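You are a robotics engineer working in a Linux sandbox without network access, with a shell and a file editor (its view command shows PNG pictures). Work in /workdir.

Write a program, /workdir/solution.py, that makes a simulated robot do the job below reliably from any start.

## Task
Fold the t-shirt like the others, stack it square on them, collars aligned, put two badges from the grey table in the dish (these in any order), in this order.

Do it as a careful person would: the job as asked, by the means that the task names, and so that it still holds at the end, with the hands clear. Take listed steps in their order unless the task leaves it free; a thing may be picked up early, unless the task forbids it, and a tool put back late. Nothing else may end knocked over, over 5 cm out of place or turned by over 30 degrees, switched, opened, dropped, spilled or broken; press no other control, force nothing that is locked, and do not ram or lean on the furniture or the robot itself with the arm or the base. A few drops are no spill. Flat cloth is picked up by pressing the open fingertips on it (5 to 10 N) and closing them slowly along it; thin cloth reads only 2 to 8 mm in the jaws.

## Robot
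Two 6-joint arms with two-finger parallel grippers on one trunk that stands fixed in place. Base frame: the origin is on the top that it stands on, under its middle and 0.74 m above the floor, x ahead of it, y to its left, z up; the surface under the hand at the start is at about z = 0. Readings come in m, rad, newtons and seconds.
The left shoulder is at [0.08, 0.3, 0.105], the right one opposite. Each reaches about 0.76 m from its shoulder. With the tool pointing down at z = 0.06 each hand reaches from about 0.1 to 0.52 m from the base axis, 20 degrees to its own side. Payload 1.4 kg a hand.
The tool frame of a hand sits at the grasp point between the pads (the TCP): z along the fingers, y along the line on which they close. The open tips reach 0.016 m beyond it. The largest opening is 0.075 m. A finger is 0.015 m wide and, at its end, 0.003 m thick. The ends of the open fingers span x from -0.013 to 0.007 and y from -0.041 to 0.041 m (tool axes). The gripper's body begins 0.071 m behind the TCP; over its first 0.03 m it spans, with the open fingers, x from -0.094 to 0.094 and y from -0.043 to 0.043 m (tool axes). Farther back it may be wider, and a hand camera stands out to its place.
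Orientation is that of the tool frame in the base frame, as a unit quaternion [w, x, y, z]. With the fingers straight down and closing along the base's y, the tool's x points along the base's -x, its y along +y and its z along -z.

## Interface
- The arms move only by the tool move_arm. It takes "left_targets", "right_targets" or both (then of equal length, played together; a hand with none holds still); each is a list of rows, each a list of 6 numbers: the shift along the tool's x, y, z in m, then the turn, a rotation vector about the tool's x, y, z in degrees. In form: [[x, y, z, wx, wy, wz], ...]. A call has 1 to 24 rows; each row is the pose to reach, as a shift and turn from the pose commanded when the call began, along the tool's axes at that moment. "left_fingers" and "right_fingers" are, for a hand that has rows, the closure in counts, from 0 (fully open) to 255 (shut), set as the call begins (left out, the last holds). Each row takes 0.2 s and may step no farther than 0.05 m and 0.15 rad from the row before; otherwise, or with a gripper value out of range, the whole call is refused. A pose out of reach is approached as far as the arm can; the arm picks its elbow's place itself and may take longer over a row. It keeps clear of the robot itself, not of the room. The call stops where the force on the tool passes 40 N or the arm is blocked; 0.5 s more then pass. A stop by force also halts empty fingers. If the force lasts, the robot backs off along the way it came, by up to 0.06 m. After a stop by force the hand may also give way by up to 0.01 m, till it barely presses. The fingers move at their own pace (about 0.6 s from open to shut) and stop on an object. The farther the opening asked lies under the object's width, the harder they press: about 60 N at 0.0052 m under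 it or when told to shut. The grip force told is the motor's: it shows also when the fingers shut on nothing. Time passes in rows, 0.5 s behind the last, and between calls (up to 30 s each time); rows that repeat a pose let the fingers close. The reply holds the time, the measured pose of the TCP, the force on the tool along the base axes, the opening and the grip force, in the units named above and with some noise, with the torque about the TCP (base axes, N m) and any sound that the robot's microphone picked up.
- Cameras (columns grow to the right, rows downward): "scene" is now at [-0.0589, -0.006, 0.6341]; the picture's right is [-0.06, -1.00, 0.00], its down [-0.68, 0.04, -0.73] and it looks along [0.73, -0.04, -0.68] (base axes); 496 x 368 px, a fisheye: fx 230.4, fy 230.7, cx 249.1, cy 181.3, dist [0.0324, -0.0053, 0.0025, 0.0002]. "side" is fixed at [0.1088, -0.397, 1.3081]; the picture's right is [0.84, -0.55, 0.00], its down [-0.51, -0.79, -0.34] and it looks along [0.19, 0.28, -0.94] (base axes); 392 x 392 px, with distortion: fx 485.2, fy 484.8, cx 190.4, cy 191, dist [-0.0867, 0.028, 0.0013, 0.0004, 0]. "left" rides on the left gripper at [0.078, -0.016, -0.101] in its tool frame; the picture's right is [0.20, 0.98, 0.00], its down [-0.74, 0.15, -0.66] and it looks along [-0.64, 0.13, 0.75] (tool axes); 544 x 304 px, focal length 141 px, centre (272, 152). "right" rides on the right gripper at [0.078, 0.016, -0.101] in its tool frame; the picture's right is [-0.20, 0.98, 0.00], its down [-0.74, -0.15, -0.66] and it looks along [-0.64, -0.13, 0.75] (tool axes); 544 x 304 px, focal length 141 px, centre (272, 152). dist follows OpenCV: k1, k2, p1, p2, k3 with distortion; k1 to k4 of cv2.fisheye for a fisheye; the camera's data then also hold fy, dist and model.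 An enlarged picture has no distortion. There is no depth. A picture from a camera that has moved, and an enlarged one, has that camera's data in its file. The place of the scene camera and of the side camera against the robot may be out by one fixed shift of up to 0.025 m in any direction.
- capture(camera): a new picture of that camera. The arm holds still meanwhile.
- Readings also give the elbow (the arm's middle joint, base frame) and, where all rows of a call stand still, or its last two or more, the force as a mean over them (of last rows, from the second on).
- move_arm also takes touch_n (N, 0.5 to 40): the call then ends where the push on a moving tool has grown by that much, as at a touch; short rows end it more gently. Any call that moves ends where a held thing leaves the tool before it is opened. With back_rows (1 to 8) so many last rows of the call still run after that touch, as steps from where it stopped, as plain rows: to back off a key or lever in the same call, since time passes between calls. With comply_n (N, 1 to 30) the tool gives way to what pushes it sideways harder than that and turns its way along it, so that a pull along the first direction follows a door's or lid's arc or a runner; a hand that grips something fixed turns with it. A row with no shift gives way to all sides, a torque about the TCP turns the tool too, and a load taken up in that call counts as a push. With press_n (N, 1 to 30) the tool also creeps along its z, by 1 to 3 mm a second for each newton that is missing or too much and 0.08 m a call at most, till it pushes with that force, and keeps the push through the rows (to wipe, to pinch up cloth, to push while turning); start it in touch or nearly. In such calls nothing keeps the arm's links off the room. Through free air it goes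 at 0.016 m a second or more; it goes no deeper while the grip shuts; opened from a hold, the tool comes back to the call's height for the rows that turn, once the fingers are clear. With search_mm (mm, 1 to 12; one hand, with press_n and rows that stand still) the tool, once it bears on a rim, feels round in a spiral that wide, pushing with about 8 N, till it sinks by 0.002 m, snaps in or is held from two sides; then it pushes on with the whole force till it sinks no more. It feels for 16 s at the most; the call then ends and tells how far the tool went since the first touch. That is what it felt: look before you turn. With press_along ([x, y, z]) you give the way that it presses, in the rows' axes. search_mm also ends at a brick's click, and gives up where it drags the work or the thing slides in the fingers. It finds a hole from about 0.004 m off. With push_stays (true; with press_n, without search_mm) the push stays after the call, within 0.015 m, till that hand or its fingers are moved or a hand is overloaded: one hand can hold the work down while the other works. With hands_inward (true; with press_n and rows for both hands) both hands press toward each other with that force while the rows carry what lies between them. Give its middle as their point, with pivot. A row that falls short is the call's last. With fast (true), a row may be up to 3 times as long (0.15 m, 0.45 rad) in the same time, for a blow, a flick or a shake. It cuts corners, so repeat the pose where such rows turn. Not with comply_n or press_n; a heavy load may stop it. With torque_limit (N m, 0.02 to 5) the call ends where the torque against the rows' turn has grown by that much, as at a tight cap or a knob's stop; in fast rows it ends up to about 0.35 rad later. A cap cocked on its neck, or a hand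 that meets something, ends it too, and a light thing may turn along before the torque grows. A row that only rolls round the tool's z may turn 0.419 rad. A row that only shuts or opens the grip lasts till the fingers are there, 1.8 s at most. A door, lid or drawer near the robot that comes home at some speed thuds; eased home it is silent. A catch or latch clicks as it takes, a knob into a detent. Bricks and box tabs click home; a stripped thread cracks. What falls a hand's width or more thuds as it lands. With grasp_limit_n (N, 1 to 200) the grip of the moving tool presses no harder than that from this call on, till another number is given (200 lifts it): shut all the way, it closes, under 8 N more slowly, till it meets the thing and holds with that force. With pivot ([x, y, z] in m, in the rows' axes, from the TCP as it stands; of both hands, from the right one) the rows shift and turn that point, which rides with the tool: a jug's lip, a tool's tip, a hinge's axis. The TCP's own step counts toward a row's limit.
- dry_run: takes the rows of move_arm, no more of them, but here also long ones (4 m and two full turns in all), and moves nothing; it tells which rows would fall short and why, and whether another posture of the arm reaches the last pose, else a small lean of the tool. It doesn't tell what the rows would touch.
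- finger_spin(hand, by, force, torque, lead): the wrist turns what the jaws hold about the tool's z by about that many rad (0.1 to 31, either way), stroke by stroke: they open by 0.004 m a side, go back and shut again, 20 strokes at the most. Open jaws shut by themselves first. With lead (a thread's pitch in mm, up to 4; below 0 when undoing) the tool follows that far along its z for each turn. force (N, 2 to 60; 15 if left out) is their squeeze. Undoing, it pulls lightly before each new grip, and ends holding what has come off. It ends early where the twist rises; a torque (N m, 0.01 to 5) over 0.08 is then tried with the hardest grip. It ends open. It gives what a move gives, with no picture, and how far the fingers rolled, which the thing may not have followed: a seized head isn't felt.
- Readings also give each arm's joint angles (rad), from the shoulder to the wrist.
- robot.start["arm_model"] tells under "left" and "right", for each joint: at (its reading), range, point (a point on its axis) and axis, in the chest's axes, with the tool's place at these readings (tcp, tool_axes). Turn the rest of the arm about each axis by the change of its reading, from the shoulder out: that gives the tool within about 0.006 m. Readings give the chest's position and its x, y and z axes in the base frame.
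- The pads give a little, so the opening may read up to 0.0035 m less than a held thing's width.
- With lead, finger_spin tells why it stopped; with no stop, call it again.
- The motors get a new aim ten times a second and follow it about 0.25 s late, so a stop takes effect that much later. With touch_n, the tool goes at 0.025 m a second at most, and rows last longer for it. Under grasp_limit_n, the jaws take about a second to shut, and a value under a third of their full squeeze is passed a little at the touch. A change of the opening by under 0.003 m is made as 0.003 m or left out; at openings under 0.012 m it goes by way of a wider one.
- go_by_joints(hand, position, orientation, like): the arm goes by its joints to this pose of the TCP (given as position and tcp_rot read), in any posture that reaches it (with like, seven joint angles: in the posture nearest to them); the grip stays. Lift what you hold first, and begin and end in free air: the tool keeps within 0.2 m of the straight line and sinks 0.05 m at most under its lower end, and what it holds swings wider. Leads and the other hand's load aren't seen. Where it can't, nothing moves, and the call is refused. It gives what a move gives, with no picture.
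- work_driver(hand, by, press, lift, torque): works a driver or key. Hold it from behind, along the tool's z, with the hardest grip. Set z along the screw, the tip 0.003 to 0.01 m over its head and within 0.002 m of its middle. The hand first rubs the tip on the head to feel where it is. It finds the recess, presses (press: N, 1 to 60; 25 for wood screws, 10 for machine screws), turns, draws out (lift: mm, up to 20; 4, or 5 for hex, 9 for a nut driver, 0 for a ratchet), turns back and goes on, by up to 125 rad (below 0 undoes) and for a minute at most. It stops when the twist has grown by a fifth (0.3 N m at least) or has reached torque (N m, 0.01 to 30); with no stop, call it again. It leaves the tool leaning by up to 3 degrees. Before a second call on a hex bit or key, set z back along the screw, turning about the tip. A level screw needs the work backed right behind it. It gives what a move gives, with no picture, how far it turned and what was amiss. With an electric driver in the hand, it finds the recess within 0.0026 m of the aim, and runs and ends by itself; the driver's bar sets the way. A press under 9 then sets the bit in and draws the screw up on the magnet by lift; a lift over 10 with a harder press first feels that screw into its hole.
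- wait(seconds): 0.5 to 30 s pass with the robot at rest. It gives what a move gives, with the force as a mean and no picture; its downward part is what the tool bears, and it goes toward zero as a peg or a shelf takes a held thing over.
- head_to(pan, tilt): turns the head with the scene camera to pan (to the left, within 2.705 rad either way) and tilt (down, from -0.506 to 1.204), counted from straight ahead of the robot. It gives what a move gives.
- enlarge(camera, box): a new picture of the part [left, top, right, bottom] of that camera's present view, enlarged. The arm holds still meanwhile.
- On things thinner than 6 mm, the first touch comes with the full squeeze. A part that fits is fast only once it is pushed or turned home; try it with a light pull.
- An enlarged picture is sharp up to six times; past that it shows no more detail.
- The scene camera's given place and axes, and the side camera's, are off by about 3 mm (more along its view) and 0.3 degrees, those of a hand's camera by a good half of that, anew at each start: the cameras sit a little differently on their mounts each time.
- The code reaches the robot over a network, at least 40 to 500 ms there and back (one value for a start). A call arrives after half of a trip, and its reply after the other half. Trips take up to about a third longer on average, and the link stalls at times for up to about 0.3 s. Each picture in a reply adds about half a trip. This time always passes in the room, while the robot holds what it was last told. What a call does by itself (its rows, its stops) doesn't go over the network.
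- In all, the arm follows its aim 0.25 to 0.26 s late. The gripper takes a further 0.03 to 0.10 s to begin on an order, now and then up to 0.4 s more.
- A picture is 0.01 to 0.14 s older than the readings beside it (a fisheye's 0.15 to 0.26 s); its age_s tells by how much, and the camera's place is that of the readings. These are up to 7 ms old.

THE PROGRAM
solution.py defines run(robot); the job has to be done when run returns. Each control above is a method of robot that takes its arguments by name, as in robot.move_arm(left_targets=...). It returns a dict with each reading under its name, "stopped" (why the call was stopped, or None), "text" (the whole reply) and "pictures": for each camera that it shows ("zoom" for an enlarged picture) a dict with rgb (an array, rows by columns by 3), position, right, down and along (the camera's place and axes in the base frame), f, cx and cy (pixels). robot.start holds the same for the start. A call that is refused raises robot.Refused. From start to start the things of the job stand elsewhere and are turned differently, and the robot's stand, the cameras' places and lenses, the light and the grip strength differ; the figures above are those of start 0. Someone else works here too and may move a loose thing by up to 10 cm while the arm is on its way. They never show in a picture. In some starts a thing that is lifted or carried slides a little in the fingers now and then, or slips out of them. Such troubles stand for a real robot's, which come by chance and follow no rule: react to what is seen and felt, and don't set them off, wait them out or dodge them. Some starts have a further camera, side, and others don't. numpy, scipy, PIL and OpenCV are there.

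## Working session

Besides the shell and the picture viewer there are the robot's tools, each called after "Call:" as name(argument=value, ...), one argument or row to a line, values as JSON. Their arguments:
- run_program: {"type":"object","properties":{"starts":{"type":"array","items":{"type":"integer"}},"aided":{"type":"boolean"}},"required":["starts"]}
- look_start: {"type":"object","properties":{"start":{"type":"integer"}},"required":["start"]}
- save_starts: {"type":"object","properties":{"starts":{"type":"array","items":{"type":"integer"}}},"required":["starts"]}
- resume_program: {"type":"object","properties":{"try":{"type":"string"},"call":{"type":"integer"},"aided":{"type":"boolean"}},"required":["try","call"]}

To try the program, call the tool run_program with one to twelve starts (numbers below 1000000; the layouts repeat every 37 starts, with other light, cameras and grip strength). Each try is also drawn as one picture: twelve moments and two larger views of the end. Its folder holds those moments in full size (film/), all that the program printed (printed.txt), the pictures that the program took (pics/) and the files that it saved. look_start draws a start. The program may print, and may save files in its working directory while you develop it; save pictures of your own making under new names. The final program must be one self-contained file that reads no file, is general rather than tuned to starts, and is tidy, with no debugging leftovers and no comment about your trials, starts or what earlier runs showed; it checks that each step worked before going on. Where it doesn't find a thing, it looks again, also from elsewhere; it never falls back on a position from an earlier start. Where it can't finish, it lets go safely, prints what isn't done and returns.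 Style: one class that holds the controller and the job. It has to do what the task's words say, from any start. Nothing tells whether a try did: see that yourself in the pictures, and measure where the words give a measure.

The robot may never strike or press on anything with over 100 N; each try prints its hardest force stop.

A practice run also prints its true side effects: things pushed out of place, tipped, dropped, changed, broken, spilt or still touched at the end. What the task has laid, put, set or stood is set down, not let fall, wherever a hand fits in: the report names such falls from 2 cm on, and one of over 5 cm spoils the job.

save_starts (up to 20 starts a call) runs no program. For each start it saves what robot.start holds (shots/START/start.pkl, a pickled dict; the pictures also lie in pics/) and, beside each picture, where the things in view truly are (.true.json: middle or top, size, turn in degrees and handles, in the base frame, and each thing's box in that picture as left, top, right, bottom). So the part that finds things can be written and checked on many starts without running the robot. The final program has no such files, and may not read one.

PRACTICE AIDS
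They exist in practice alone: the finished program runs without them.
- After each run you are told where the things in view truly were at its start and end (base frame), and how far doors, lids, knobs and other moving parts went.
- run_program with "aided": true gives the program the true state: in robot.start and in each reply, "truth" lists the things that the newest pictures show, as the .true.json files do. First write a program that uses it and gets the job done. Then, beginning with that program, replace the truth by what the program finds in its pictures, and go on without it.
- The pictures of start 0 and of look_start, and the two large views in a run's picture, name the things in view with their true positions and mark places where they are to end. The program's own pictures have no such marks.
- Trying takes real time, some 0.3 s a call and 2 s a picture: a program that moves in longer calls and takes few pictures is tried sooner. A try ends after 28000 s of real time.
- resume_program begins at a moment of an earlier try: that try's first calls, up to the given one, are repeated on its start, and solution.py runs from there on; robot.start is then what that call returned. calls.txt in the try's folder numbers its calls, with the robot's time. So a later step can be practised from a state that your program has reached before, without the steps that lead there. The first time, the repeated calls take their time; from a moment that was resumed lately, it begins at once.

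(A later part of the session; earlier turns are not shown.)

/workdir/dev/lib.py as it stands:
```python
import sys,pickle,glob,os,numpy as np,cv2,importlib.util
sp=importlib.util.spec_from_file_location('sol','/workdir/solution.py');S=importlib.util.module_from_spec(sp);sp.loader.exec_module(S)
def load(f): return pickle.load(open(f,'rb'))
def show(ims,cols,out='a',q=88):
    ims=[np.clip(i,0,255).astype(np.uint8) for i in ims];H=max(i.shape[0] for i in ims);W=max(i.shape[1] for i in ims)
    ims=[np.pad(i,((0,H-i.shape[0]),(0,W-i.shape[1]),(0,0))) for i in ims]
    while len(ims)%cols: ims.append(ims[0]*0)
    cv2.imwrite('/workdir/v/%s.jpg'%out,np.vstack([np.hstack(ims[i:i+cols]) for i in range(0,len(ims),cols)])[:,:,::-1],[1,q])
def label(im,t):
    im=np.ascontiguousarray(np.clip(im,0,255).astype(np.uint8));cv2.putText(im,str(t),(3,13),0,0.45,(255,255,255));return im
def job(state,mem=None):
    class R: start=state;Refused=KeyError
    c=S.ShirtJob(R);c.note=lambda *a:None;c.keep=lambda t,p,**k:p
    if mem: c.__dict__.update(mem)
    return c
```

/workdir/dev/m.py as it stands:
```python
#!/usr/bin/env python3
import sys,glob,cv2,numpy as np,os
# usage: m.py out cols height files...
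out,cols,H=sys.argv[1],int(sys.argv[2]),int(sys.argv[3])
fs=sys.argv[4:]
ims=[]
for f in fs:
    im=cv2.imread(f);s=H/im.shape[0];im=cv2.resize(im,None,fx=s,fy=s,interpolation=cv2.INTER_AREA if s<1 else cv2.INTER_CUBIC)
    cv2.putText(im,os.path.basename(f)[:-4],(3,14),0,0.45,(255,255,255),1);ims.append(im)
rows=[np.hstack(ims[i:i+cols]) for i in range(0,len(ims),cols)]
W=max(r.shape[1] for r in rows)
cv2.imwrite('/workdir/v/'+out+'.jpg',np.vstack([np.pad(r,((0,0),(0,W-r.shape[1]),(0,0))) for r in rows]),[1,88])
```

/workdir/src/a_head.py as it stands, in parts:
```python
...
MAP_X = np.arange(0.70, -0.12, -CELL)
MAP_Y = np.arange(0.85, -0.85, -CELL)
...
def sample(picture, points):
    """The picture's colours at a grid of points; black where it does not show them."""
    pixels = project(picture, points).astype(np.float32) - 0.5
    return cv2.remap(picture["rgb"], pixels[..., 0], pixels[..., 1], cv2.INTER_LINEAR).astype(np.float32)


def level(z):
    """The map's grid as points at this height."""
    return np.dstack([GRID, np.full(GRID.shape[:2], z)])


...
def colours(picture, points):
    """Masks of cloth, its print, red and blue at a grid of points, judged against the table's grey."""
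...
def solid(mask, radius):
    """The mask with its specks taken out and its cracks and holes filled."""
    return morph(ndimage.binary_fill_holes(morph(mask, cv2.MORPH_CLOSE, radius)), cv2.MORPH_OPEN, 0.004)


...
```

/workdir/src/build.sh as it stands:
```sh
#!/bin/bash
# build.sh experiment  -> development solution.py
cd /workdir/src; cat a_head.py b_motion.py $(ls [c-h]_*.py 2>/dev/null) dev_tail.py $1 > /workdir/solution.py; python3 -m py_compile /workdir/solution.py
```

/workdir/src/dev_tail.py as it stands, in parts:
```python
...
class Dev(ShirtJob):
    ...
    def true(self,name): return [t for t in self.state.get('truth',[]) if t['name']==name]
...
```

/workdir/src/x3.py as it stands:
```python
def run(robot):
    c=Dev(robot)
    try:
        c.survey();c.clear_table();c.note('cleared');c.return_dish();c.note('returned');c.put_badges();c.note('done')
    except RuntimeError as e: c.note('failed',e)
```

View /workdir/v/a.jpg

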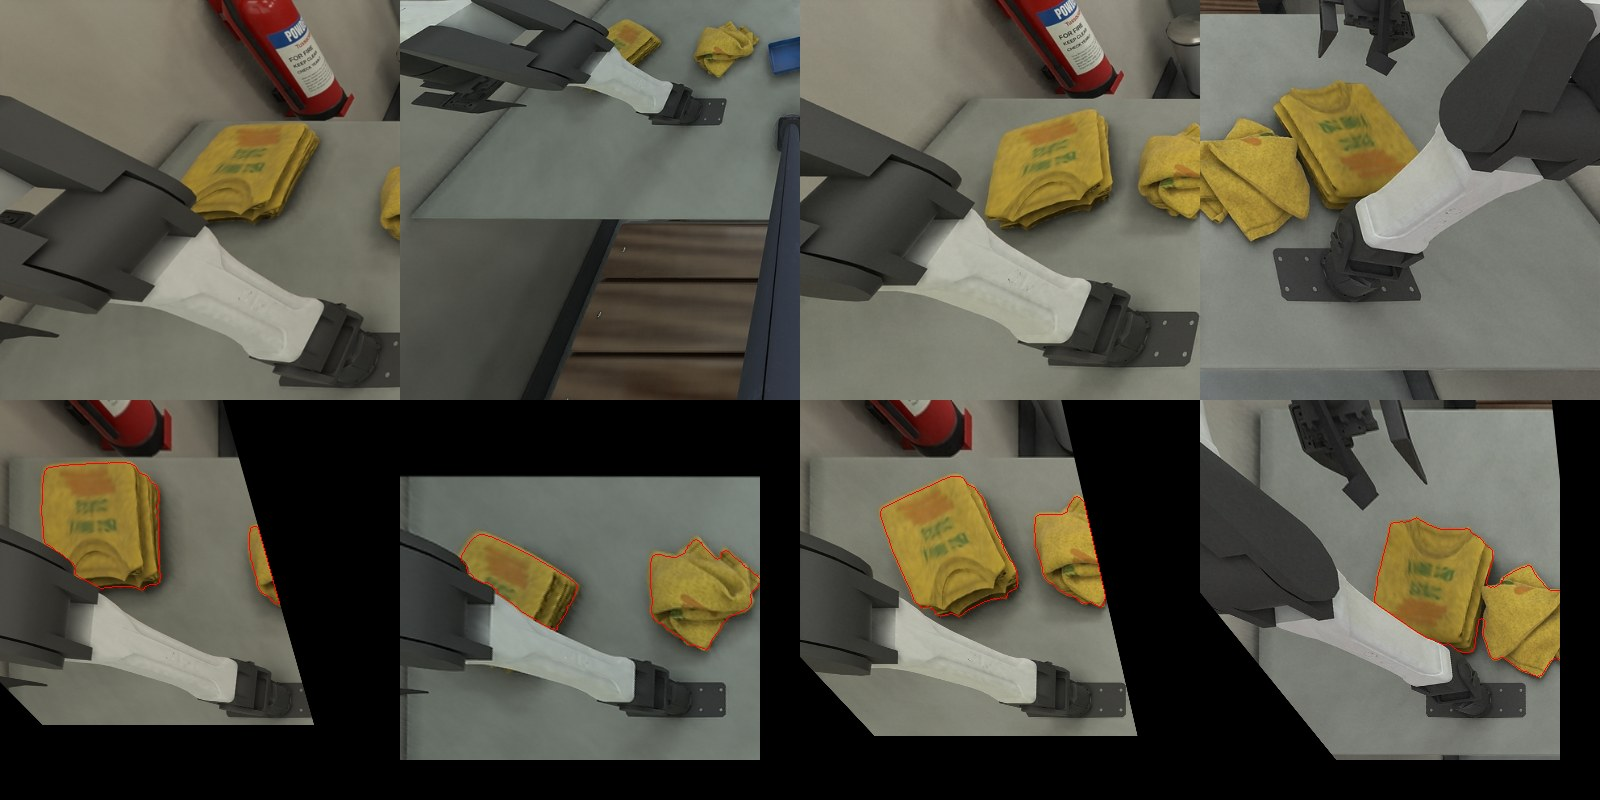

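View /workdir/v/b.jpg

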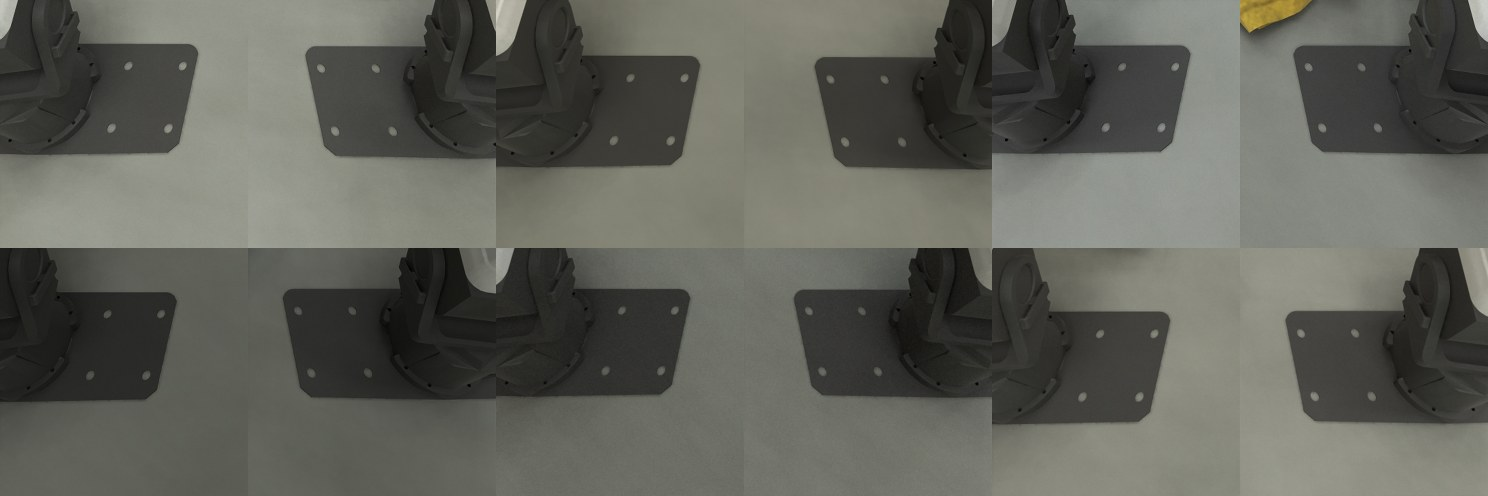

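```bash
cd /workdir; python3 dev/m.py a 5 300 runs/025_start34/k*.png runs/009_start34/k0[1-4]*.png runs/027_start34/k05*.png; cat runs/009_start34/log.txt | cut -c1-250 | head -30; cat runs/025_start34/log.txt | cut -c1-250|head -30
```

```text
[  42.2|    0] 0.30702058562904216 l p[0.4242, 0.1509, 0.4553] f[-2.7, 0.3, -7.3] gap0.0041 g14.9 r p[0.4194, -0.1559, 0.4447] f[1.1, 1.6, -0.6] gap0.0023 g59.1
[  44.0|    7] l p[0.4492, 0.0355, 0.3994] f[3.9, -3.2, 5.3] gap0.0041 g14.8 r p[0.4489, -0.3121, 0.404] f[-2.6, 3.1, -5.5] gap0.0023 g58.8
[  44.0|   10] ss own [[0.469, -0.036, 0.139], [0.426, -0.331, 0.176], [0.422, -0.309, 0.419], [0.445, 0.03, 0.385]] neck [0.415, -0.173, 0.468] open 0.17
[  49.8|   35] laid own [[0.534, -0.006, 0.002], [0.535, -0.321, 0.013], [0.212, -0.311, 0.065], [0.19, 0.035, 0.028]] neck [0.243, -0.186, 0.085] open 0.67
[  54.3|   44] free own [[0.53, -0.005, 0.002], [0.535, -0.321, 0.013], [0.245, -0.33, 0.022], [0.192, 0.034, 0.008]] neck [0.247, -0.21, 0.002] open 0.68
[  54.3|   45] side own [[0.53, -0.005, 0.002], [0.535, -0.321, 0.013], [0.245, -0.33, 0.022], [0.192, 0.034, 0.008]] neck [0.247, -0.21, 0.002] open 0.68
[  61.0|   55] pressed l p[0.5105, -0.034, 0.0248] f[3.2, -2.2, 10.7] gap0.0350 g0.1 r p[0.5152, -0.2962, 0.0173] f[-2.8, -0.1, 5.7] gap0.0352 g0.1
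[  63.8|   70] pinched l p[0.5146, -0.0385, 0.0206] f[1.6, 0.0, 9.2] gap0.0000 g45.2 r p[0.5147, -0.296, 0.0175] f[-7.1, 0.3, 4.7] gap0.0022 g59.2
[  63.8|   72] L own [[0.534, -0.019, 0.002], [0.532, -0.306, 0.009], [0.245, -0.331, 0.022], [0.196, 0.035, 0.009]] neck [0.246, -0.211, 0.002] open 0.68
[  63.8|   73] R own [[0.534, -0.019, 0.002], [0.532, -0.306, 0.009], [0.245, -0.331, 0.022], [0.196, 0.035, 0.009]] neck [0.246, -0.211, 0.002] open 0.68
[  54.3|    2] s own [[0.53, -0.005, 0.002], [0.535, -0.321, 0.013], [0.245, -0.33, 0.022], [0.192, 0.034, 0.008]] neck [0.247, -0.21, 0.002] open 0.68
[  65.0|   40] nip l p[0.5253, -0.0265, 0.0231] f[-5.0, 3.3, 3.4] gap0.0023 g59.2 r p[0.5237, -0.2984, 0.0173] f[1.8, -0.9, 5.8] gap0.0037 g16.0
[  65.0|   42] L own [[0.529, -0.021, 0.001], [0.534, -0.298, 0.013], [0.245, -0.33, 0.022], [0.193, 0.034, 0.008]] neck [0.247, -0.21, 0.002] open 0.67
[  65.0|   43] R own [[0.529, -0.021, 0.001], [0.534, -0.298, 0.013], [0.245, -0.33, 0.022], [0.193, 0.034, 0.008]] neck [0.247, -0.21, 0.002] open 0.67
[  73.7|   87] laid own [[0.158, 0.093, 0.019], [0.178, -0.178, 0.036], [0.445, -0.236, 0.007], [0.448, 0.201, 0.012]] neck [0.534, -0.042, 0.002] open 0.85
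[  78.1|  104] o own [[0.167, 0.098, 0.018], [0.182, -0.182, 0.033], [0.445, -0.236, 0.007], [0.448, 0.201, 0.012]] neck [0.534, -0.042, 0.002] open 0.87
[  78.1|  104] [ 0.4462549 -0.238      0.024    ] [ 0.18  -0.193  0.024]
[  89.9|  154] nip r p[0.4521, -0.2346, 0.0154] f[-2.8, -0.5, 2.3] gap0.0022 g58.9 l p[0.1857, -0.2045, 0.0295] f[1.1, -1.5, 5.4] gap0.0028 g8.9
[  92.8|  176] laid l p[0.1771, -0.103, 0.0303] f[-0.2, -2.3, 4.8] gap0.0025 g7.7 r p[0.4471, -0.0613, 0.0295] f[-5.0, -5.2, -0.5] gap0.0022 g59.4
[  94.9|  191] SHORT left 0.038 ['left hand out of reach, approached as far as the arm can: row 3 (row 3: the arm would meet the other arm; short by 0.034 m and 0.0 rad)', 'stops so far: 1']
[  97.3|  197] side own [[0.164, 0.095, 0.017], [0.163, -0.065, 0.028], [0.447, -0.049, 0.019], [0.443, 0.191, 0.012]] neck [0.523, -0.059, 0.002] open 0.69
[  97.3|  197] [(0.18, np.float64(-0.14), np.float64(0.104)), (0.25, np.float64(-0.144), np.float64(0.104)), (0.32, np.float64(-0.144), np.float64(0.108)), (0.4, np.float64(-0.14), np.float64(0.132)), (0.48, np.float64(-0.15), np.float64(0.132))]
[  97.3|  197] [0.43605938 0.114      0.024     ] [0.16  0.095 0.024]
[ 109.7|  256] nip r p[0.4429, 0.1182, 0.0182] f[3.3, 3.4, 4.7] gap0.0035 g26.2 l p[0.1602, 0.094, 0.0222] f[1.1, -2.2, 9.4] gap0.0034 g59.2
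[ 111.6|  271] laid l p[0.1619, 0.0271, 0.0304] f[1.1, 0.7, 3.2] gap0.0034 g59.6 r p[0.433, 0.0029, 0.0282] f[4.5, 3.1, 0.5] gap0.0034 g26.3
[ 121.3|  328] side own [[0.166, 0.021, 0.047], [0.165, -0.061, 0.027], [0.449, -0.038, 0.019], [0.447, 0.07, 0.025]] neck [0.525, -0.047, 0.002] open 0.5
[ 121.3|  328] [(0.18, np.float64(-0.136), np.float64(0.046)), (0.25, np.float64(-0.138), np.float64(0.054)), (0.32, np.float64(-0.138), np.float64(0.054)), (0.4, np.float64(-0.132), np.float64(0.058)), (0.48, np.float64(-0.138), np.float64(0.068))]
[ 121.3|  328] 0.13800000000000007 0.534 0.046 -0.136
[ 121.3|  328] 0.55 0.4 ok
[ 121.3|  329] 0.7 0.4 ok
[ 121.3|  329] 0.7 0.3 ok
[ 121.3|  329] 0.85 0.3 ok
[ 121.3|  329] 0.85 0.15 ok
[ 121.3|  330] 0.7 0.55 ok
[ 121.3|  330] 1.0 0.15 ok
[ 133.1|  403] nip l p[0.146, 0.0143, 0.0291] f[2.0, -1.2, 3.4] gap0.0048 g58.7 r p[0.1482, -0.1089, 0.0209] f[0.0, 0.5, 2.5] gap0.0073 g11.8
[ 137.2|  444] over own [[0.452, 0.019, 0.042], [0.459, -0.074, 0.072], [0.436, -0.041, 0.01], [0.452, 0.065, 0.012]] neck [0.511, -0.052, 0.002] open 0.26
[ 142.4|  470] half own [[0.494, 0.026, 0.01], [0.516, -0.08, 0.013], [0.435, -0.04, 0.012], [0.45, 0.065, 0.012]] neck [0.51, -0.052, 0.002] open 0.27
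[ 142.4|  470] [[ 0.32  -0.142]
 [ 0.532  0.062]]
```

View /workdir/v/a.jpg

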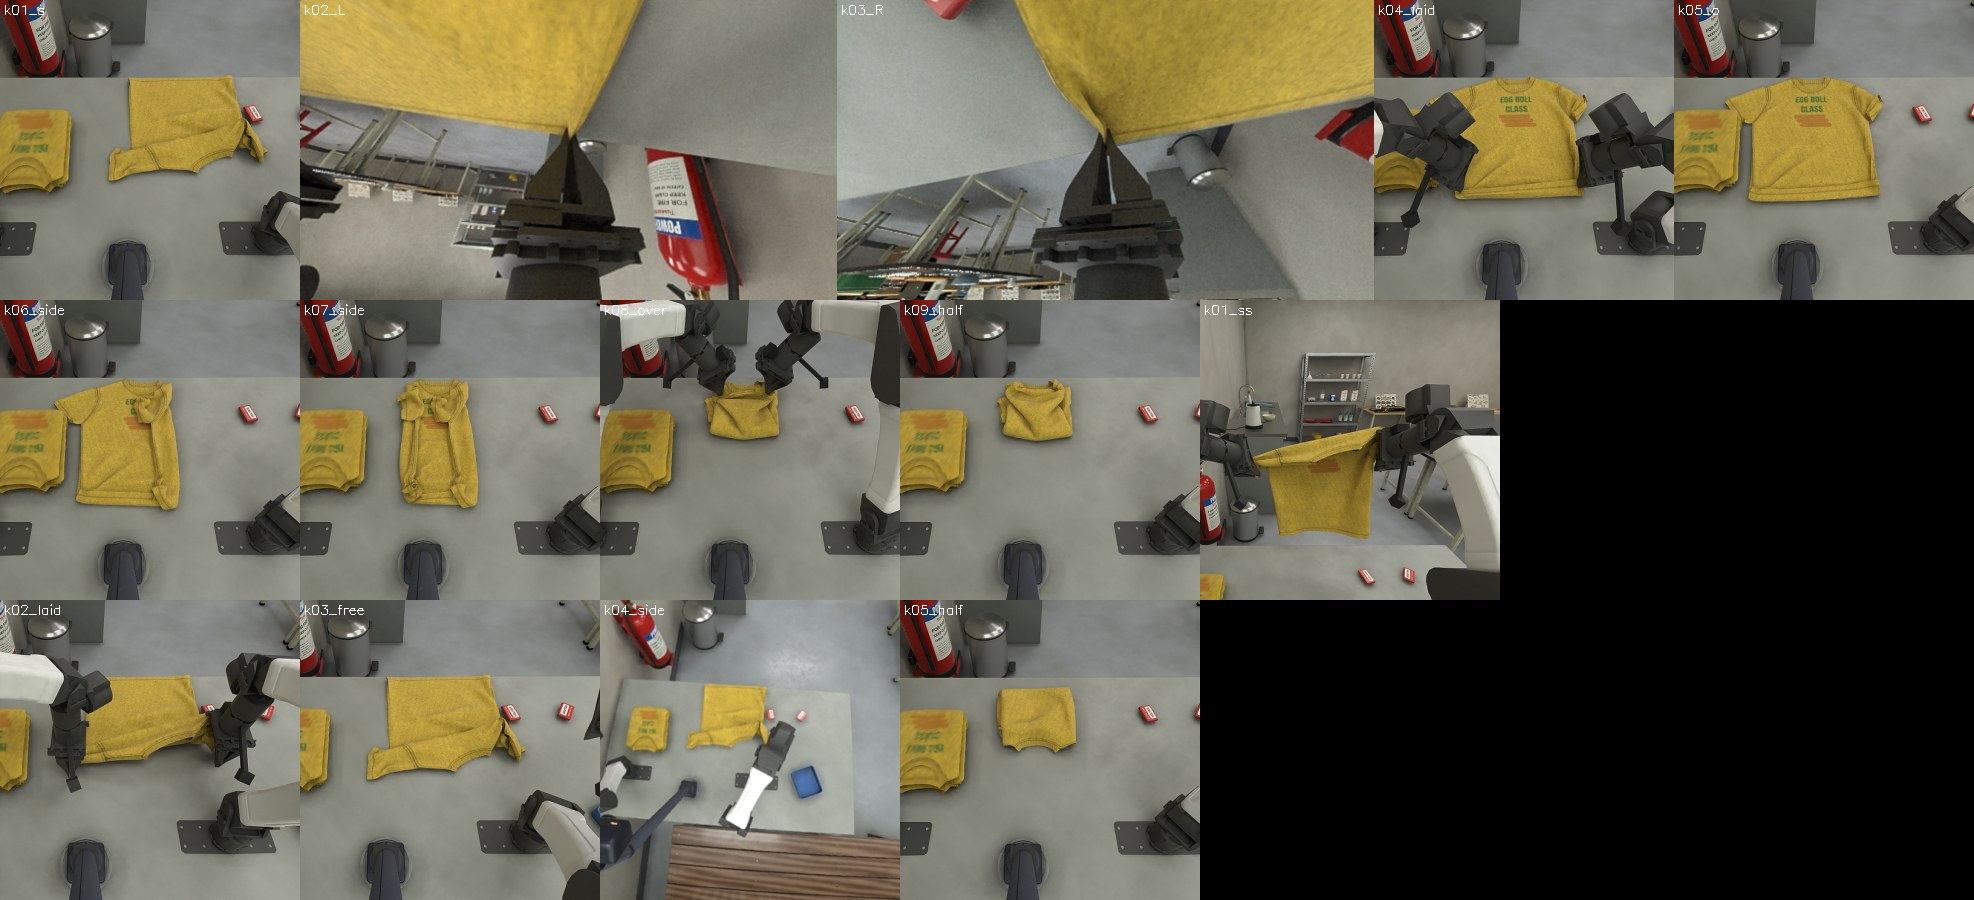

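```bash
cd /workdir; src/build.sh x3.py; cat > dev/t_tpl.py <<'E'
from lib import *
ims=[]
for f in ['runs/025_start34/k05_o.pkl','runs/025_start34/k06_side.pkl','runs/009_start34/k03_free.pkl']:
    pic,st=load('/workdir/'+f)[:2];pic=dict(pic)
    for k in ('position','right','down','along'): pic[k]=np.array(pic[k])
    pic['position']=pic['position']-[0.012,0.004,0]
    pts=S.level(0.003);im=S.sample(pic,pts);m=S.colours(pic,pts)
    c=S.solid(m['cloth'],0.004)
    cs,_=cv2.findContours(c.astype(np.uint8),cv2.RETR_EXTERNAL,cv2.CHAIN_APPROX_NONE)
    cs=max(cs,key=len);ap=cv2.approxPolyDP(cs,2.0,True)[:,0]
    print([(round(float(S.MAP_X[r]),3),round(float(S.MAP_Y[c_]),3)) for c_,r in ap])
    im=np.ascontiguousarray(im.astype(np.uint8));im[m['print']]//=2
    im=cv2.resize(im[50:330,300:620],None,fx=2,fy=2)
    cv2.polylines(im,[((ap-[300,50])*2).astype(np.int32)],True,(255,0,0))
    ims.append(im)
    T=[t for t in st['truth'] if t['name']=='yellow t-shirt'];print(T)
show(ims,3)
E
cd dev; python3 t_tpl.py
```

```text
[(0.478, -0.254), (0.474, -0.234), (0.528, -0.174), (0.556, -0.102), (0.542, -0.062), (0.546, -0.012), (0.554, 0.004), (0.466, 0.2), (0.456, 0.208), (0.43, 0.194), (0.422, 0.2), (0.422, 0.296), (0.414, 0.348), (0.168, 0.29), (0.178, 0.242), (0.166, 0.186), (0.184, 0.154), (0.2, 0.144), (0.326, 0.154), (0.374, 0.152), (0.378, 0.144), (0.372, 0.122), (0.364, 0.118), (0.152, 0.108), (0.144, 0.086), (0.146, -0.026), (0.164, -0.202), (0.374, -0.202), (0.428, -0.248), (0.454, -0.256)]
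[{'name': 'yellow t-shirt', 'centre': [0.341, -0.04, 0.005], 'corners': [[0.143, 0.11, 0.019], [0.155, -0.193, 0.013], [0.442, -0.242, 0.016], [0.448, 0.201, 0.012]], 'top_z': 0.044, 'own_corners': [[0.167, 0.098, 0.018], [0.182, -0.182, 0.033], [0.445, -0.236, 0.007], [0.448, 0.201, 0.012]], 'lies_open': 0.87, 'neck': [0.534, -0.042, 0.002]}]
[(0.524, -0.152), (0.526, -0.138), (0.54, -0.12), (0.53, -0.074), (0.532, -0.046), (0.546, -0.01), (0.462, 0.19), (0.452, 0.198), (0.43, 0.188), (0.422, 0.194), (0.422, 0.296), (0.414, 0.348), (0.172, 0.292), (0.166, 0.284), (0.178, 0.242), (0.166, 0.186), (0.184, 0.154), (0.2, 0.144), (0.326, 0.154), (0.376, 0.152), (0.38, 0.144), (0.366, 0.11), (0.148, 0.104), (0.14, 0.084), (0.136, -0.076), (0.126, -0.1), (0.132, -0.126), (0.202, -0.142), (0.36, -0.144), (0.444, -0.136), (0.47, -0.148)]
[{'name': 'yellow t-shirt', 'centre': [0.332, -0.022, 0.007], 'corners': [[0.121, -0.115, 0.017], [0.508, -0.145, 0.012], [0.443, 0.191, 0.012], [0.14, 0.106, 0.015]], 'top_z': 0.037, 'own_corners': [[0.164, 0.095, 0.017], [0.163, -0.065, 0.028], [0.447, -0.049, 0.019], [0.443, 0.191, 0.012]], 'lies_open': 0.69, 'neck': [0.523, -0.059, 0.002]}]
[(0.56, -0.332), (0.552, -0.258), (0.55, -0.008), (0.536, -0.014), (0.474, -0.008), (0.286, -0.014), (0.28, -0.0), (0.29, 0.024), (0.268, 0.04), (0.204, 0.04), (0.202, 0.016), (0.22, -0.016), (0.232, -0.086), (0.222, -0.176), (0.238, -0.19), (0.258, -0.224), (0.27, -0.274), (0.296, -0.296), (0.292, -0.318), (0.282, -0.326), (0.27, -0.326), (0.256, -0.342), (0.256, -0.35), (0.27, -0.352), (0.28, -0.368), (0.308, -0.354), (0.366, -0.342), (0.384, -0.344), (0.394, -0.328)]
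[{'name': 'yellow t-shirt', 'centre': [0.346, -0.167, 0.009], 'corners': [[0.193, 0.044, 0.007], [0.242, -0.335, 0.01], [0.535, -0.321, 0.013], [0.533, -0.004, 0.013]], 'top_z': 0.054, 'own_corners': [[0.53, -0.005, 0.002], [0.535, -0.321, 0.013], [0.245, -0.33, 0.022], [0.192, 0.034, 0.008]], 'lies_open': 0.68, 'neck': [0.247, -0.21, 0.002]}]
```

View /workdir/v/a.jpg

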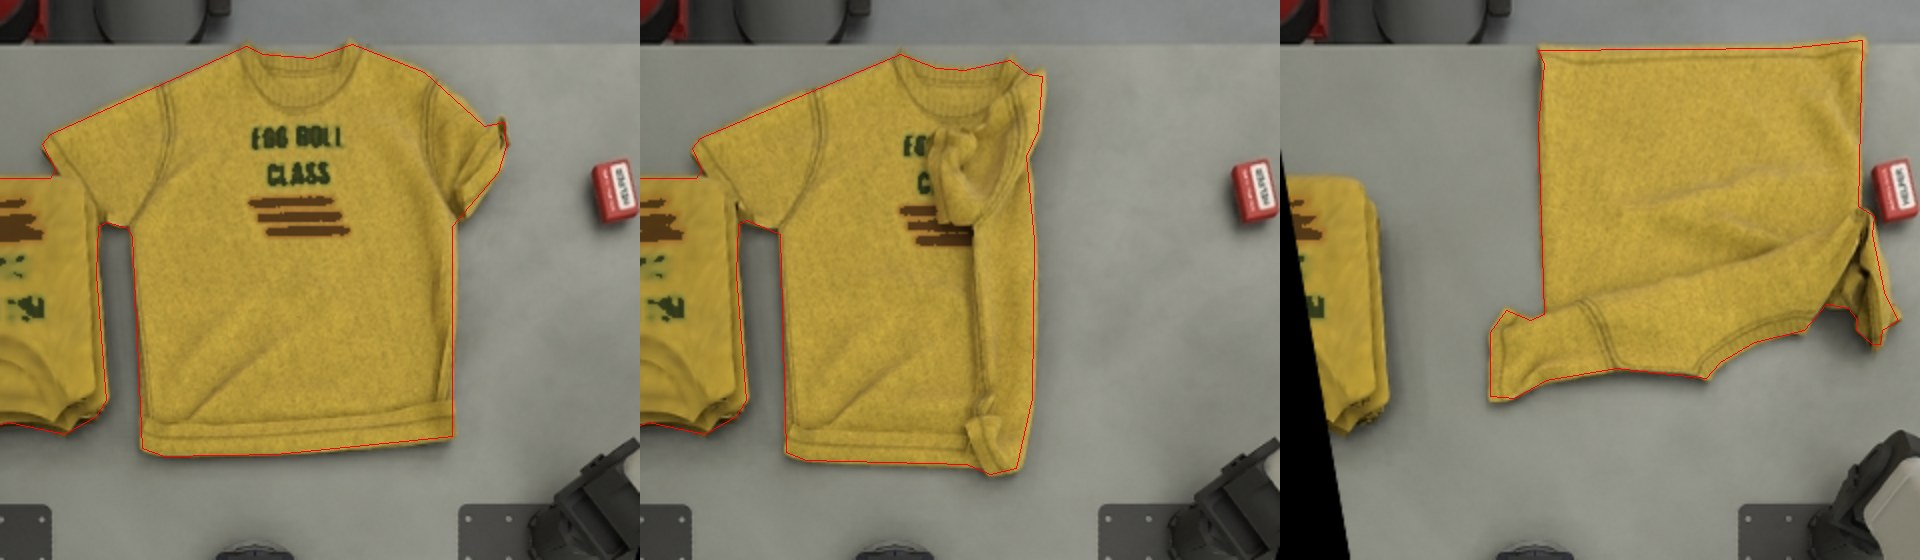

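```bash
cd /workdir; tail -45 runs/009_start34/solution.py | cut -c1-220; echo ======; tail -50 runs/008_start34/solution.py | cut -c1-220; ls runs/008_start34; for s in 34 12; do cut -c1-200 runs/008_start$s/log.txt | head -30; done
```

```text
        cv2.imwrite('k%02d_%s.png'%(self.n,tag),pic['rgb'][:,:,::-1])
        pickle.dump((dict(pic),dict(self.state)),open('k%02d_%s.pkl'%(self.n,tag),'wb'))
        self.log(tag,self.tr() if self.shirt() else '')
        return pic
    def look_air(self,tag,yc=0.0):
        return self.keep(tag,self.view([[0.4,yc+y,z] for y in(-0.25,0.25) for z in (0.03,0.72)],0.5))
    def look_table(self,tag,yc=0.0):
        return self.keep(tag,self.view([[x,yc+y,0] for y in(-0.33,0.33) for x in (0.08,0.62)],1.0))
    def own(self): return np.array(self.shirt()['own_corners'])
    def held(self,*hs):
        for h in hs:
            if self.gap(h)<0.0003: raise StopIteration('empty '+h)
    def pinch2(self,pts,opening=0.035,force=6,z0=0.09,mode='press',table=0.0):
        """pts: hand -> (xy, closing azimuth)"""
        f=int(255*(1-opening/0.075));hs=list(pts)
        yaw={h:self.fit_yaw(h,pts[h][0],pts[h][1]) for h in hs}
        self.travel({h:[([*pts[h][0],table+z0],yaw[h],0)] for h in hs},fingers={h:f for h in hs},speed=0.24)
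        self.travel({h:[([*pts[h][0],table+0.026],yaw[h],0)] for h in hs},speed=0.15)
        self.still(hs,5,press_n=force);self.log('pressed',*[self.info(h) for h in hs])
        if mode=='press': self.still(hs,2,fingers=255,press_n=force)
        else: self.still(hs,2,fingers=255)
        self.log('pinched',*[self.info(h) for h in hs])
    def pair(self,pts,yc,width,yaw=0.0,**kw):
        return self.travel({h:[([x,yc+SIDE[h]*width/2,z],yaw,0) for x,z in pts] for h in HANDS},**kw)
    def rest(self,h):
        return (np.array([0.17,0.36*SIDE[h],0.22]),0.3*SIDE[h],0.3)
    def away(self,opening=0.03):
        self.still(HANDS,1,fingers=int(255*(1-opening/0.075)))
        self.travel({h:[(np.r_[self.pos(h)[:2],0.16],None,0),self.rest(h)] for h in HANDS},speed=0.24)
def run(robot):
    c=Core(robot);yc=-0.14
    L=np.linalg.norm(c.pos('left')-c.pos('right'));c.log(L,c.info('left'),c.info('right'))
    c.pair([(0.45,0.40)],yc,0.35,hold=1);c.log(c.info('left'),c.info('right'));c.look_air('ss',yc)
    c.pair([(0.50,0.33),(0.47,0.25),(0.30,0.08),(0.2,0.035)],yc,0.35);c.look_table('laid',yc)
    c.away();c.look_table('free',yc);c.keep('side',c.cap('side'))
    o=c.own();a,b=(o[0],o[1]) if o[0][1]>o[1][1] else (o[1],o[0])
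    e=unit((a-b)[:2]);n=np.array([-e[1],e[0]]);n*=np.sign(n@(np.array(c.shirt()['neck'])-a)[:2])
    az=np.arctan2(e[1],e[0])
    c.pinch2({'left':(a[:2]-0.025*e+0.02*n,az),'right':(b[:2]+0.025*e+0.02*n,az)})
    c.keep('L',c.cap('left'));c.keep('R',c.cap('right'))
    c.held('left','right')
    W=np.linalg.norm(c.pos('left')-c.pos('right'))
    c.pair([(0.42,0.12),(0.35,0.42)],yc,W,hold=2);c.log(W,c.info('left'),c.info('right'));c.look_air('hh',yc)
    c.pair([(0.52,0.39),(0.49,0.31),(0.25,0.08),(0.17,0.03)],yc,W);c.look_table('laid',yc)
    c.away();c.look_table('free',yc);c.keep('side',c.cap('side'))
======
        self.still([o],1,fingers=0)
        q=np.array([0.37,0.04*SIDE[h],z]);back=mid[o]+[-0.04,0.1*SIDE[o],0.0]
        self.travel({h:[(mid[h]+[0,0,0.08],None,0),(q,self.azim(h,q),0)],o:[(back,None,0),self.ready(o)]},speed=0.24,hold=3)
        self.log(self.info(h));self.held(h)
    def spread(self,width,z,x=0.45):
        self.travel({h:[([x,SIDE[h]*width/2,z],0.0,0)] for h in HANDS},speed=0.2,hold=1)
        self.log(self.info('left'),self.info('right'))
    def lay(self,width,z,x0,x1):
        self.travel({h:[([x0,SIDE[h]*width/2,z],0.0,0),([max(x0-z*0.8,x1+0.03),SIDE[h]*width/2,0.08],0.0,0),([x1,SIDE[h]*width/2,0.035],0.0,0)] for h in HANDS},speed=0.2)
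    def lowest(self,h):
        o=self.own();k=int(np.argmin(o[:,2]));L=np.linalg.norm(o[k]-self.pos(h));self.log('lowest',k,round(L,3),'dists',np.linalg.norm(o-self.pos(h),axis=1).round(3))
        return k,o[k],L
    def away(self):
        self.still(HANDS,2,fingers=120)
        self.travel({h:[(self.pos(h)+[0,0,0.1],None,0),([0.16,0.48*SIDE[h],0.2],0.8*SIDE[h],0)] for h in HANDS})
    def job(self,v):
        c=self
        c.travel({h:[([0.25,0.42*SIDE[h],0.2],0.0,0)] for h in HANDS},speed=0.24)
        c.look_table('start')
        cen=np.array(c.shirt()['centre'])
        h='left' if cen[1]>0.05 else 'right';o=OTHER[h]
        c.travel({h:[([*cen[:2],0.13],c.azim(h,cen),0),([*cen[:2],0.055],c.azim(h,cen),0)]},fingers={h:80})
        c.still([h],3,fingers=255);c.log(c.info(h));c.held(h)
        c.hang(h,0.55);c.look_air('hang1');k,P,L=c.lowest(h)
        c.air(o,P);c.swap(o,0.69);h,o=o,h
        c.look_air('hang2');k2,P,L=c.lowest(h)
        c.air(o,P);L=np.linalg.norm(c.pos(h)-c.pos(o))
        if v==0:
            c.spread(L,0.42);c.look_air('diag')
            c.spread(L,0.36,0.55)
            c.lay(L,0.36,0.55,0.18);c.look_table('laid');c.keep('side',c.cap('side'))
            c.away();c.look_table('free')
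        else:
            if k2<2: c.swap(o,0.62);h,o=o,h;k=k2
            else:
                c.swap(h,0.62)
            c.look_air('hang3');c.lowest(h)
            c.keep('side',c.cap('side'))
            P=c.own()[1-k]
            c.air(o,P,up=0.015,deep=0.015);L=np.linalg.norm(c.pos(h)-c.pos(o));c.log('L',L)
            c.spread(0.28,0.48);c.look_air('hem')
            c.spread(0.28,0.46,0.57)
            c.lay(0.28,0.46,0.57,0.13);c.look_table('laid')
            c.away();c.look_table('free');c.keep('side',c.cap('side'))
def run(robot):
    c=X(robot)
    v=int(round(abs(robot.start['head pan, tilt'][0])*1000))%2
    c.log('variant',v)
    try: c.job(v)
    except StopIteration as e: c.log('gave up',e)
calls.txt
film
film.png
k01_start.pkl
k01_start.png
k02_hang1.pkl
k02_hang1.png
k03_pre_left.pkl
k03_pre_left.png
k04_level.pkl
k04_level.png
k05_hang2.pkl
k05_hang2.png
k06_pre_right.pkl
k06_pre_right.png
k07_level.pkl
k07_level.png
k08_hang3.pkl
k08_hang3.png
k09_side.pkl
k09_side.png
k10_pre_left.pkl
k10_pre_left.png
k11_hem.pkl
k11_hem.png
k12_laid.pkl
k12_laid.png
k13_free.pkl
k13_free.png
k14_side.pkl
k14_side.png
log.txt
pics
printed.txt
solution.py
[   0.0|    0] variant 1
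[   1.7|    1] stopped: stopped in row 5 (left hand): the arm was blocked (forearm on something outside); the commanded pose is now the measured one
[   3.0|    4] start own [[0.364, -0.17, 0.003], [0.306, -0.191, 0.002], [0.287, -0.12, 0.001], [0.338, -0.306, 0.002]] neck [0.26, -0.214, 0.002] open 0.22
[   8.1|   33] r p[0.3099, -0.1824, 0.0568] f[0.0, 0.5, -0.3] gap0.0047 g59.0
[  13.1|   74] r p[0.3675, -0.0421, 0.5434] f[-0.3, -2.5, -2.6] gap0.0046 g59.0
[  14.5|   83] hang1 own [[0.4, 0.069, 0.392], [0.385, 0.012, 0.455], [0.356, 0.077, 0.43], [0.388, -0.054, 0.229]] neck [0.4, -0.021, 0.355] open 0.12
[  14.5|   83] lowest 3 0.315 dists [0.191 0.105 0.165 0.315]
[  18.4|  106] pre_left own [[0.398, 0.069, 0.392], [0.385, 0.012, 0.455], [0.355, 0.078, 0.43], [0.39, -0.054, 0.229]] neck [0.401, -0.021, 0.355] open 0.12
[  25.8|  156] air l p[0.3961, -0.0617, 0.254] f[-0.7, 0.5, -0.2] gap0.0041 g14.8
[  27.9|  181] level own [[0.496, -0.054, 0.287], [0.433, 0.009, 0.461], [0.399, 0.052, 0.487], [0.418, 0.115, 0.433]] neck [0.452, 0.07, 0.47] open 0.18
[  33.1|  222] l p[0.367, 0.0377, 0.6898] f[1.7, -0.4, 2.2] gap0.0041 g14.5
[  33.1|  224] hang2 own [[0.316, 0.043, 0.436], [0.425, 0.018, 0.279], [0.377, -0.02, 0.305], [0.375, 0.025, 0.679]] neck [0.318, 0.039, 0.533] open 0.11
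[  33.1|  224] lowest 1 0.415 dists [0.259 0.415 0.389 0.018]
[  35.0|  236] pre_right own [[0.317, 0.041, 0.436], [0.43, 0.009, 0.28], [0.374, -0.027, 0.306], [0.375, 0.025, 0.679]] neck [0.319, 0.039, 0.533] open 0.11
[  39.3|  266] air r p[0.4341, 0.0283, 0.3091] f[0.0, -0.6, -1.0] gap0.0023 g59.8
[  42.2|  293] level own [[0.437, 0.092, 0.196], [0.368, -0.14, 0.228], [0.39, -0.161, 0.454], [0.424, 0.148, 0.44]] neck [0.367, -0.054, 0.485] open 0.18
[  47.5|  329] r p[0.3692, -0.0392, 0.6187] f[1.8, 0.3, 3.5] gap0.0023 g58.9
[  47.5|  331] hang3 own [[0.393, 0.02, 0.291], [0.387, -0.034, 0.405], [0.342, -0.05, 0.612], [0.29, -0.015, 0.358]] neck [0.265, -0.061, 0.592] open 0.11
[  47.5|  331] lowest 0 0.334 dists [0.334 0.215 0.03  0.274]
[  47.5|  332] side own [[0.389, 0.022, 0.291], [0.386, -0.032, 0.405], [0.342, -0.05, 0.612], [0.289, -0.016, 0.358]] neck [0.265, -0.061, 0.592] open 0.12
[  49.4|  343] stopped: stopped in row 5 (left hand): the arm was blocked (forearm on something outside); the commanded pose is now the measured one
[  49.4|  344] pre_left own [[0.392, 0.027, 0.29], [0.386, -0.029, 0.403], [0.343, -0.049, 0.611], [0.287, -0.013, 0.357]] neck [0.265, -0.062, 0.591] open 0.12
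[  53.4|  371] air l p[0.4025, 0.011, 0.3053] f[-1.4, 1.6, -0.9] gap0.0014 g59.1
[  53.4|  371] L 0.317157768310978
[  56.1|  392] l p[0.4491, 0.1428, 0.4785] f[-1.5, 0.5, -5.8] gap0.0014 g58.6 r p[0.4511, -0.1398, 0.4841] f[-3.4, -0.9, -5.9] gap0.0023 g59.2
[  56.1|  393] hem own [[0.427, 0.149, 0.471], [0.45, 0.042, 0.328], [0.42, -0.143, 0.492], [0.405, 0.05, 0.311]] neck [0.373, -0.124, 0.502] open 0.21
[  57.9|  402] l p[0.5683, 0.1377, 0.4599] f[3.9, -1.8, 4.4] gap0.0014 g59.1 r p[0.5666, -0.1379, 0.4575] f[3.5, 1.9, 4.1] gap0.0023 g58.5
[  64.4|  453] laid own [[0.124, 0.139, 0.053], [0.363, 0.062, 0.004], [0.127, -0.132, 0.049], [0.351, 0.056, 0.001]] neck [0.222, -0.107, 0.005] open 0.23
[  65.7|  463] UNREACHABLE left [0.145 0.287 0.164] 0.36
[  69.4|  476] stopped: stopped in row 16 (left hand): the arm was blocked (forearm on something outside); the commanded pose is now the measured one
[   0.0|    0] variant 1
[   3.5|    5] start own [[0.356, -0.109, 0.003], [0.296, -0.122, 0.002], [0.286, -0.049, 0.001], [0.312, -0.24, 0.002]] neck [0.247, -0.139, 0.002] open 0.22
[   9.6|   28] r p[0.3023, -0.1173, 0.0546] f[0.2, 0.0, 0.3] gap0.0034 g59.6
[  14.9|   63] r p[0.3689, -0.0418, 0.5486] f[-1.0, -1.7, -5.1] gap0.0034 g59.3
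[  16.4|   77] hang1 own [[0.424, -0.008, 0.267], [0.45, 0.008, 0.396], [0.488, -0.023, 0.384], [0.357, -0.056, 0.2]] neck [0.422, -0.006, 0.323] open 0.12
[  16.4|   77] lowest 3 0.349 dists [0.289 0.18  0.204 0.349]
[  21.4|  106] pre_left own [[0.425, -0.009, 0.267], [0.45, 0.007, 0.397], [0.488, -0.024, 0.385], [0.356, -0.056, 0.2]] neck [0.423, -0.006, 0.323] open 0.12
[  26.2|  137] air l p[0.3631, -0.0641, 0.2266] f[0.1, -0.4, 0.3] gap0.0023 g59.3
[  28.9|  165] level own [[0.424, -0.003, 0.2], [0.477, -0.094, 0.281], [0.504, -0.134, 0.268], [0.426, 0.127, 0.425]] neck [0.454, 0.08, 0.361] open 0.14
[  34.7|  205] l p[0.3714, 0.04, 0.6898] f[-1.7, 1.6, -3.9] gap0.0023 g58.8
[  34.7|  208] hang2 own [[0.393, 0.037, 0.42], [0.328, 0.03, 0.278], [0.433, 0.048, 0.395], [0.393, 0.029, 0.677]] neck [0.414, 0.075, 0.634] open 0.11
[  34.7|  208] lowest 1 0.414 dists [0.271 0.414 0.301 0.027]
[  37.2|  224] pre_right own [[0.389, 0.035, 0.419], [0.326, 0.033, 0.279], [0.432, 0.046, 0.395], [0.393, 0.029, 0.677]] neck [0.418, 0.075, 0.634] open 0.11
[  45.2|  268] air r p[0.3322, 0.0401, 0.3052] f[0.4, 0.3, 0.8] gap0.0019 g18.9
[  48.3|  296] level own [[0.43, -0.065, 0.257], [0.414, -0.165, 0.434], [0.473, -0.11, 0.252], [0.427, 0.151, 0.433]] neck [0.453, 0.119, 0.363] open 0.23
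[  54.1|  329] r p[0.3705, -0.0401, 0.6188] f[1.3, -0.6, 1.5] gap0.0019 g18.4
[  54.1|  331] hang3 own [[0.353, -0.038, 0.375], [0.381, -0.046, 0.591], [0.389, -0.096, 0.364], [0.366, 0.043, 0.191]] neck [0.468, -0.108, 0.275] open 0.12
[  54.1|  331] lowest 3 0.436 dists [0.244 0.03  0.262 0.436]
[  54.1|  333] side own [[0.353, -0.037, 0.374], [0.381, -0.046, 0.591], [0.391, -0.094, 0.363], [0.365, 0.054, 0.193]] neck [0.47, -0.103, 0.274] open 0.13
[  56.7|  345] pre_left own [[0.352, -0.038, 0.375], [0.381, -0.046, 0.591], [0.391, -0.095, 0.363], [0.362, 0.047, 0.192]] neck [0.469, -0.103, 0.274] open 0.13
[  61.3|  369] air l p[0.3656, -0.0508, 0.3922] f[-2.0, 2.5, -0.1] gap0.0034 g59.5
[  61.3|  369] L 0.22671482086533298
[  63.9|  389] l p[0.4476, 0.1376, 0.4791] f[-1.5, -2.7, -3.5] gap0.0034 g58.9 r p[0.449, -0.1347, 0.486] f[-3.7, 2.2, -7.0] gap0.0019 g18.3
[  63.9|  392] hem own [[0.469, 0.073, 0.348], [0.448, -0.143, 0.468], [0.443, -0.109, 0.243], [0.46, 0.096, 0.283]] neck [0.505, 0.122, 0.244] open 0.12
[  65.9|  402] l p[0.5695, 0.1398, 0.4626] f[-5.0, -1.1, -6.0] gap0.0034 g59.2 r p[0.5664, -0.1408, 0.4575] f[-5.8, 2.3, -7.1] gap0.0019 g18.6
[  72.8|  454] laid own [[0.256, 0.065, 0.007], [0.15, -0.143, 0.044], [0.439, -0.088, 0.004], [0.248, 0.138, 0.001]] neck [0.37, 0.159, 0.002] open 0.48
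[  74.5|  465] UNREACHABLE right [ 0.149 -0.303  0.167] -0.42
[  78.6|  478] stopped: stopped in row 17 (left hand): the force on the tool passed its limit at 40 N (the readings are from after the stop); the commanded pose is now the measured one
[  78.6|  479] free own [[0.255, 0.064, 0.006], [0.132, -0.152, 0.002], [0.439, -0.088, 0.004], [0.248, 0.138, 0.001]] neck [0.37, 0.159, 0.002] open 0.52
[  78.6|  480] side own [[0.255, 0.064, 0.006], [0.132, -0.152, 0.002], [0.439, -0.088, 0.004], [0.248, 0.138, 0.001]] neck [0.37, 0.159, 0.002] open 0.52
```

```bash
cd /workdir; cat dev/lay.py | head -30; ls shots | wc -l; python3 - <<'E'
import json,glob,numpy as np
for s in range(37):
    fs=glob.glob(f'/workdir/shots/{s}/pics/*true.json')
    T={}
    for f in fs:
        d=json.load(open(f));d=d if isinstance(d,list) else d.get('things',d)
        for t in d: T[(t['name'],tuple(t['centre']))]=t
    P=[t for t in T.values() if t['name'].startswith('folded')];H=[t for t in T.values() if t['name']=='yellow t-shirt']
    if not P: print(s,'none');continue
    p=max(P,key=lambda t:t['centre'][2]);m=np.sign(p['centre'][1])
    yaw=m*((np.radians(p['yaw']-90)+np.pi)%(2*np.pi)-np.pi)
    h=H[0];print(s,'pile %.3f %.3f %.2f'%(p['centre'][0],m*p['centre'][1],yaw),'heap %.2f %.2f'%(h['centre'][0],m*h['centre'][1]),'tip %.2f %.2f'%(h['own_corners'][3][0],m*h['own_corners'][3][1]))
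E
```

```text
import json,glob,numpy as np,cv2
def truth(s):
    T={}
    for f in glob.glob('/workdir/shots/%d/pics/*.true.json'%s):
        for t in json.load(open(f))['things']:
            T[t['name'],tuple(t.get('centre',t.get('top')))]=t
    return list(T.values())
if __name__=='__main__':
  ims=[]
  for s in range(37):
    im=np.full((170,300,3),255,np.uint8);px=lambda x,y:(int((0.8-y)*190),int((0.72-x)*190))
    cv2.rectangle(im,px(0.57,0.25),px(0.13,-0.25),(220,220,220),-1)
    for k in (1,-1): cv2.rectangle(im,px(0.095,0.4*k),px(0.025,0.2*k),(0,0,0),-1)
    for t in truth(s):
        n=t['name']
        if n=='yellow t-shirt': cv2.circle(im,px(*t['centre'][:2]),18,(0,200,255),2)
        elif n!='badge dish':
            a=np.radians(t['yaw']);u=np.array([np.cos(a),np.sin(a)]);v=np.array([-u[1],u[0]]);c=np.array(t['centre'][:2]);w,l=t['size'][:2]
            cv2.fillPoly(im,[np.array([px(*(c+u*w/2*i+v*l/2*j)) for i,j in((1,1),(1,-1),(-1,-1),(-1,1))])],{'badge':(0,0,255),'dish':(255,0,0)}.get(n,(0,160,200)))
    cv2.putText(im,str(s),(3,14),0,0.5,(0,0,0));cv2.rectangle(im,(0,0),(299,169),(0,0,0));ims.append(im)
  ims+=[ims[0]*0]*3
  cv2.imwrite('/workdir/v/a.jpg',np.vstack([np.hstack(ims[i:i+5]) for i in range(0,40,5)]))
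47Traceback (most recent call last):
  File "<stdin>", line 7, in <module>
KeyError: 'centre'
```

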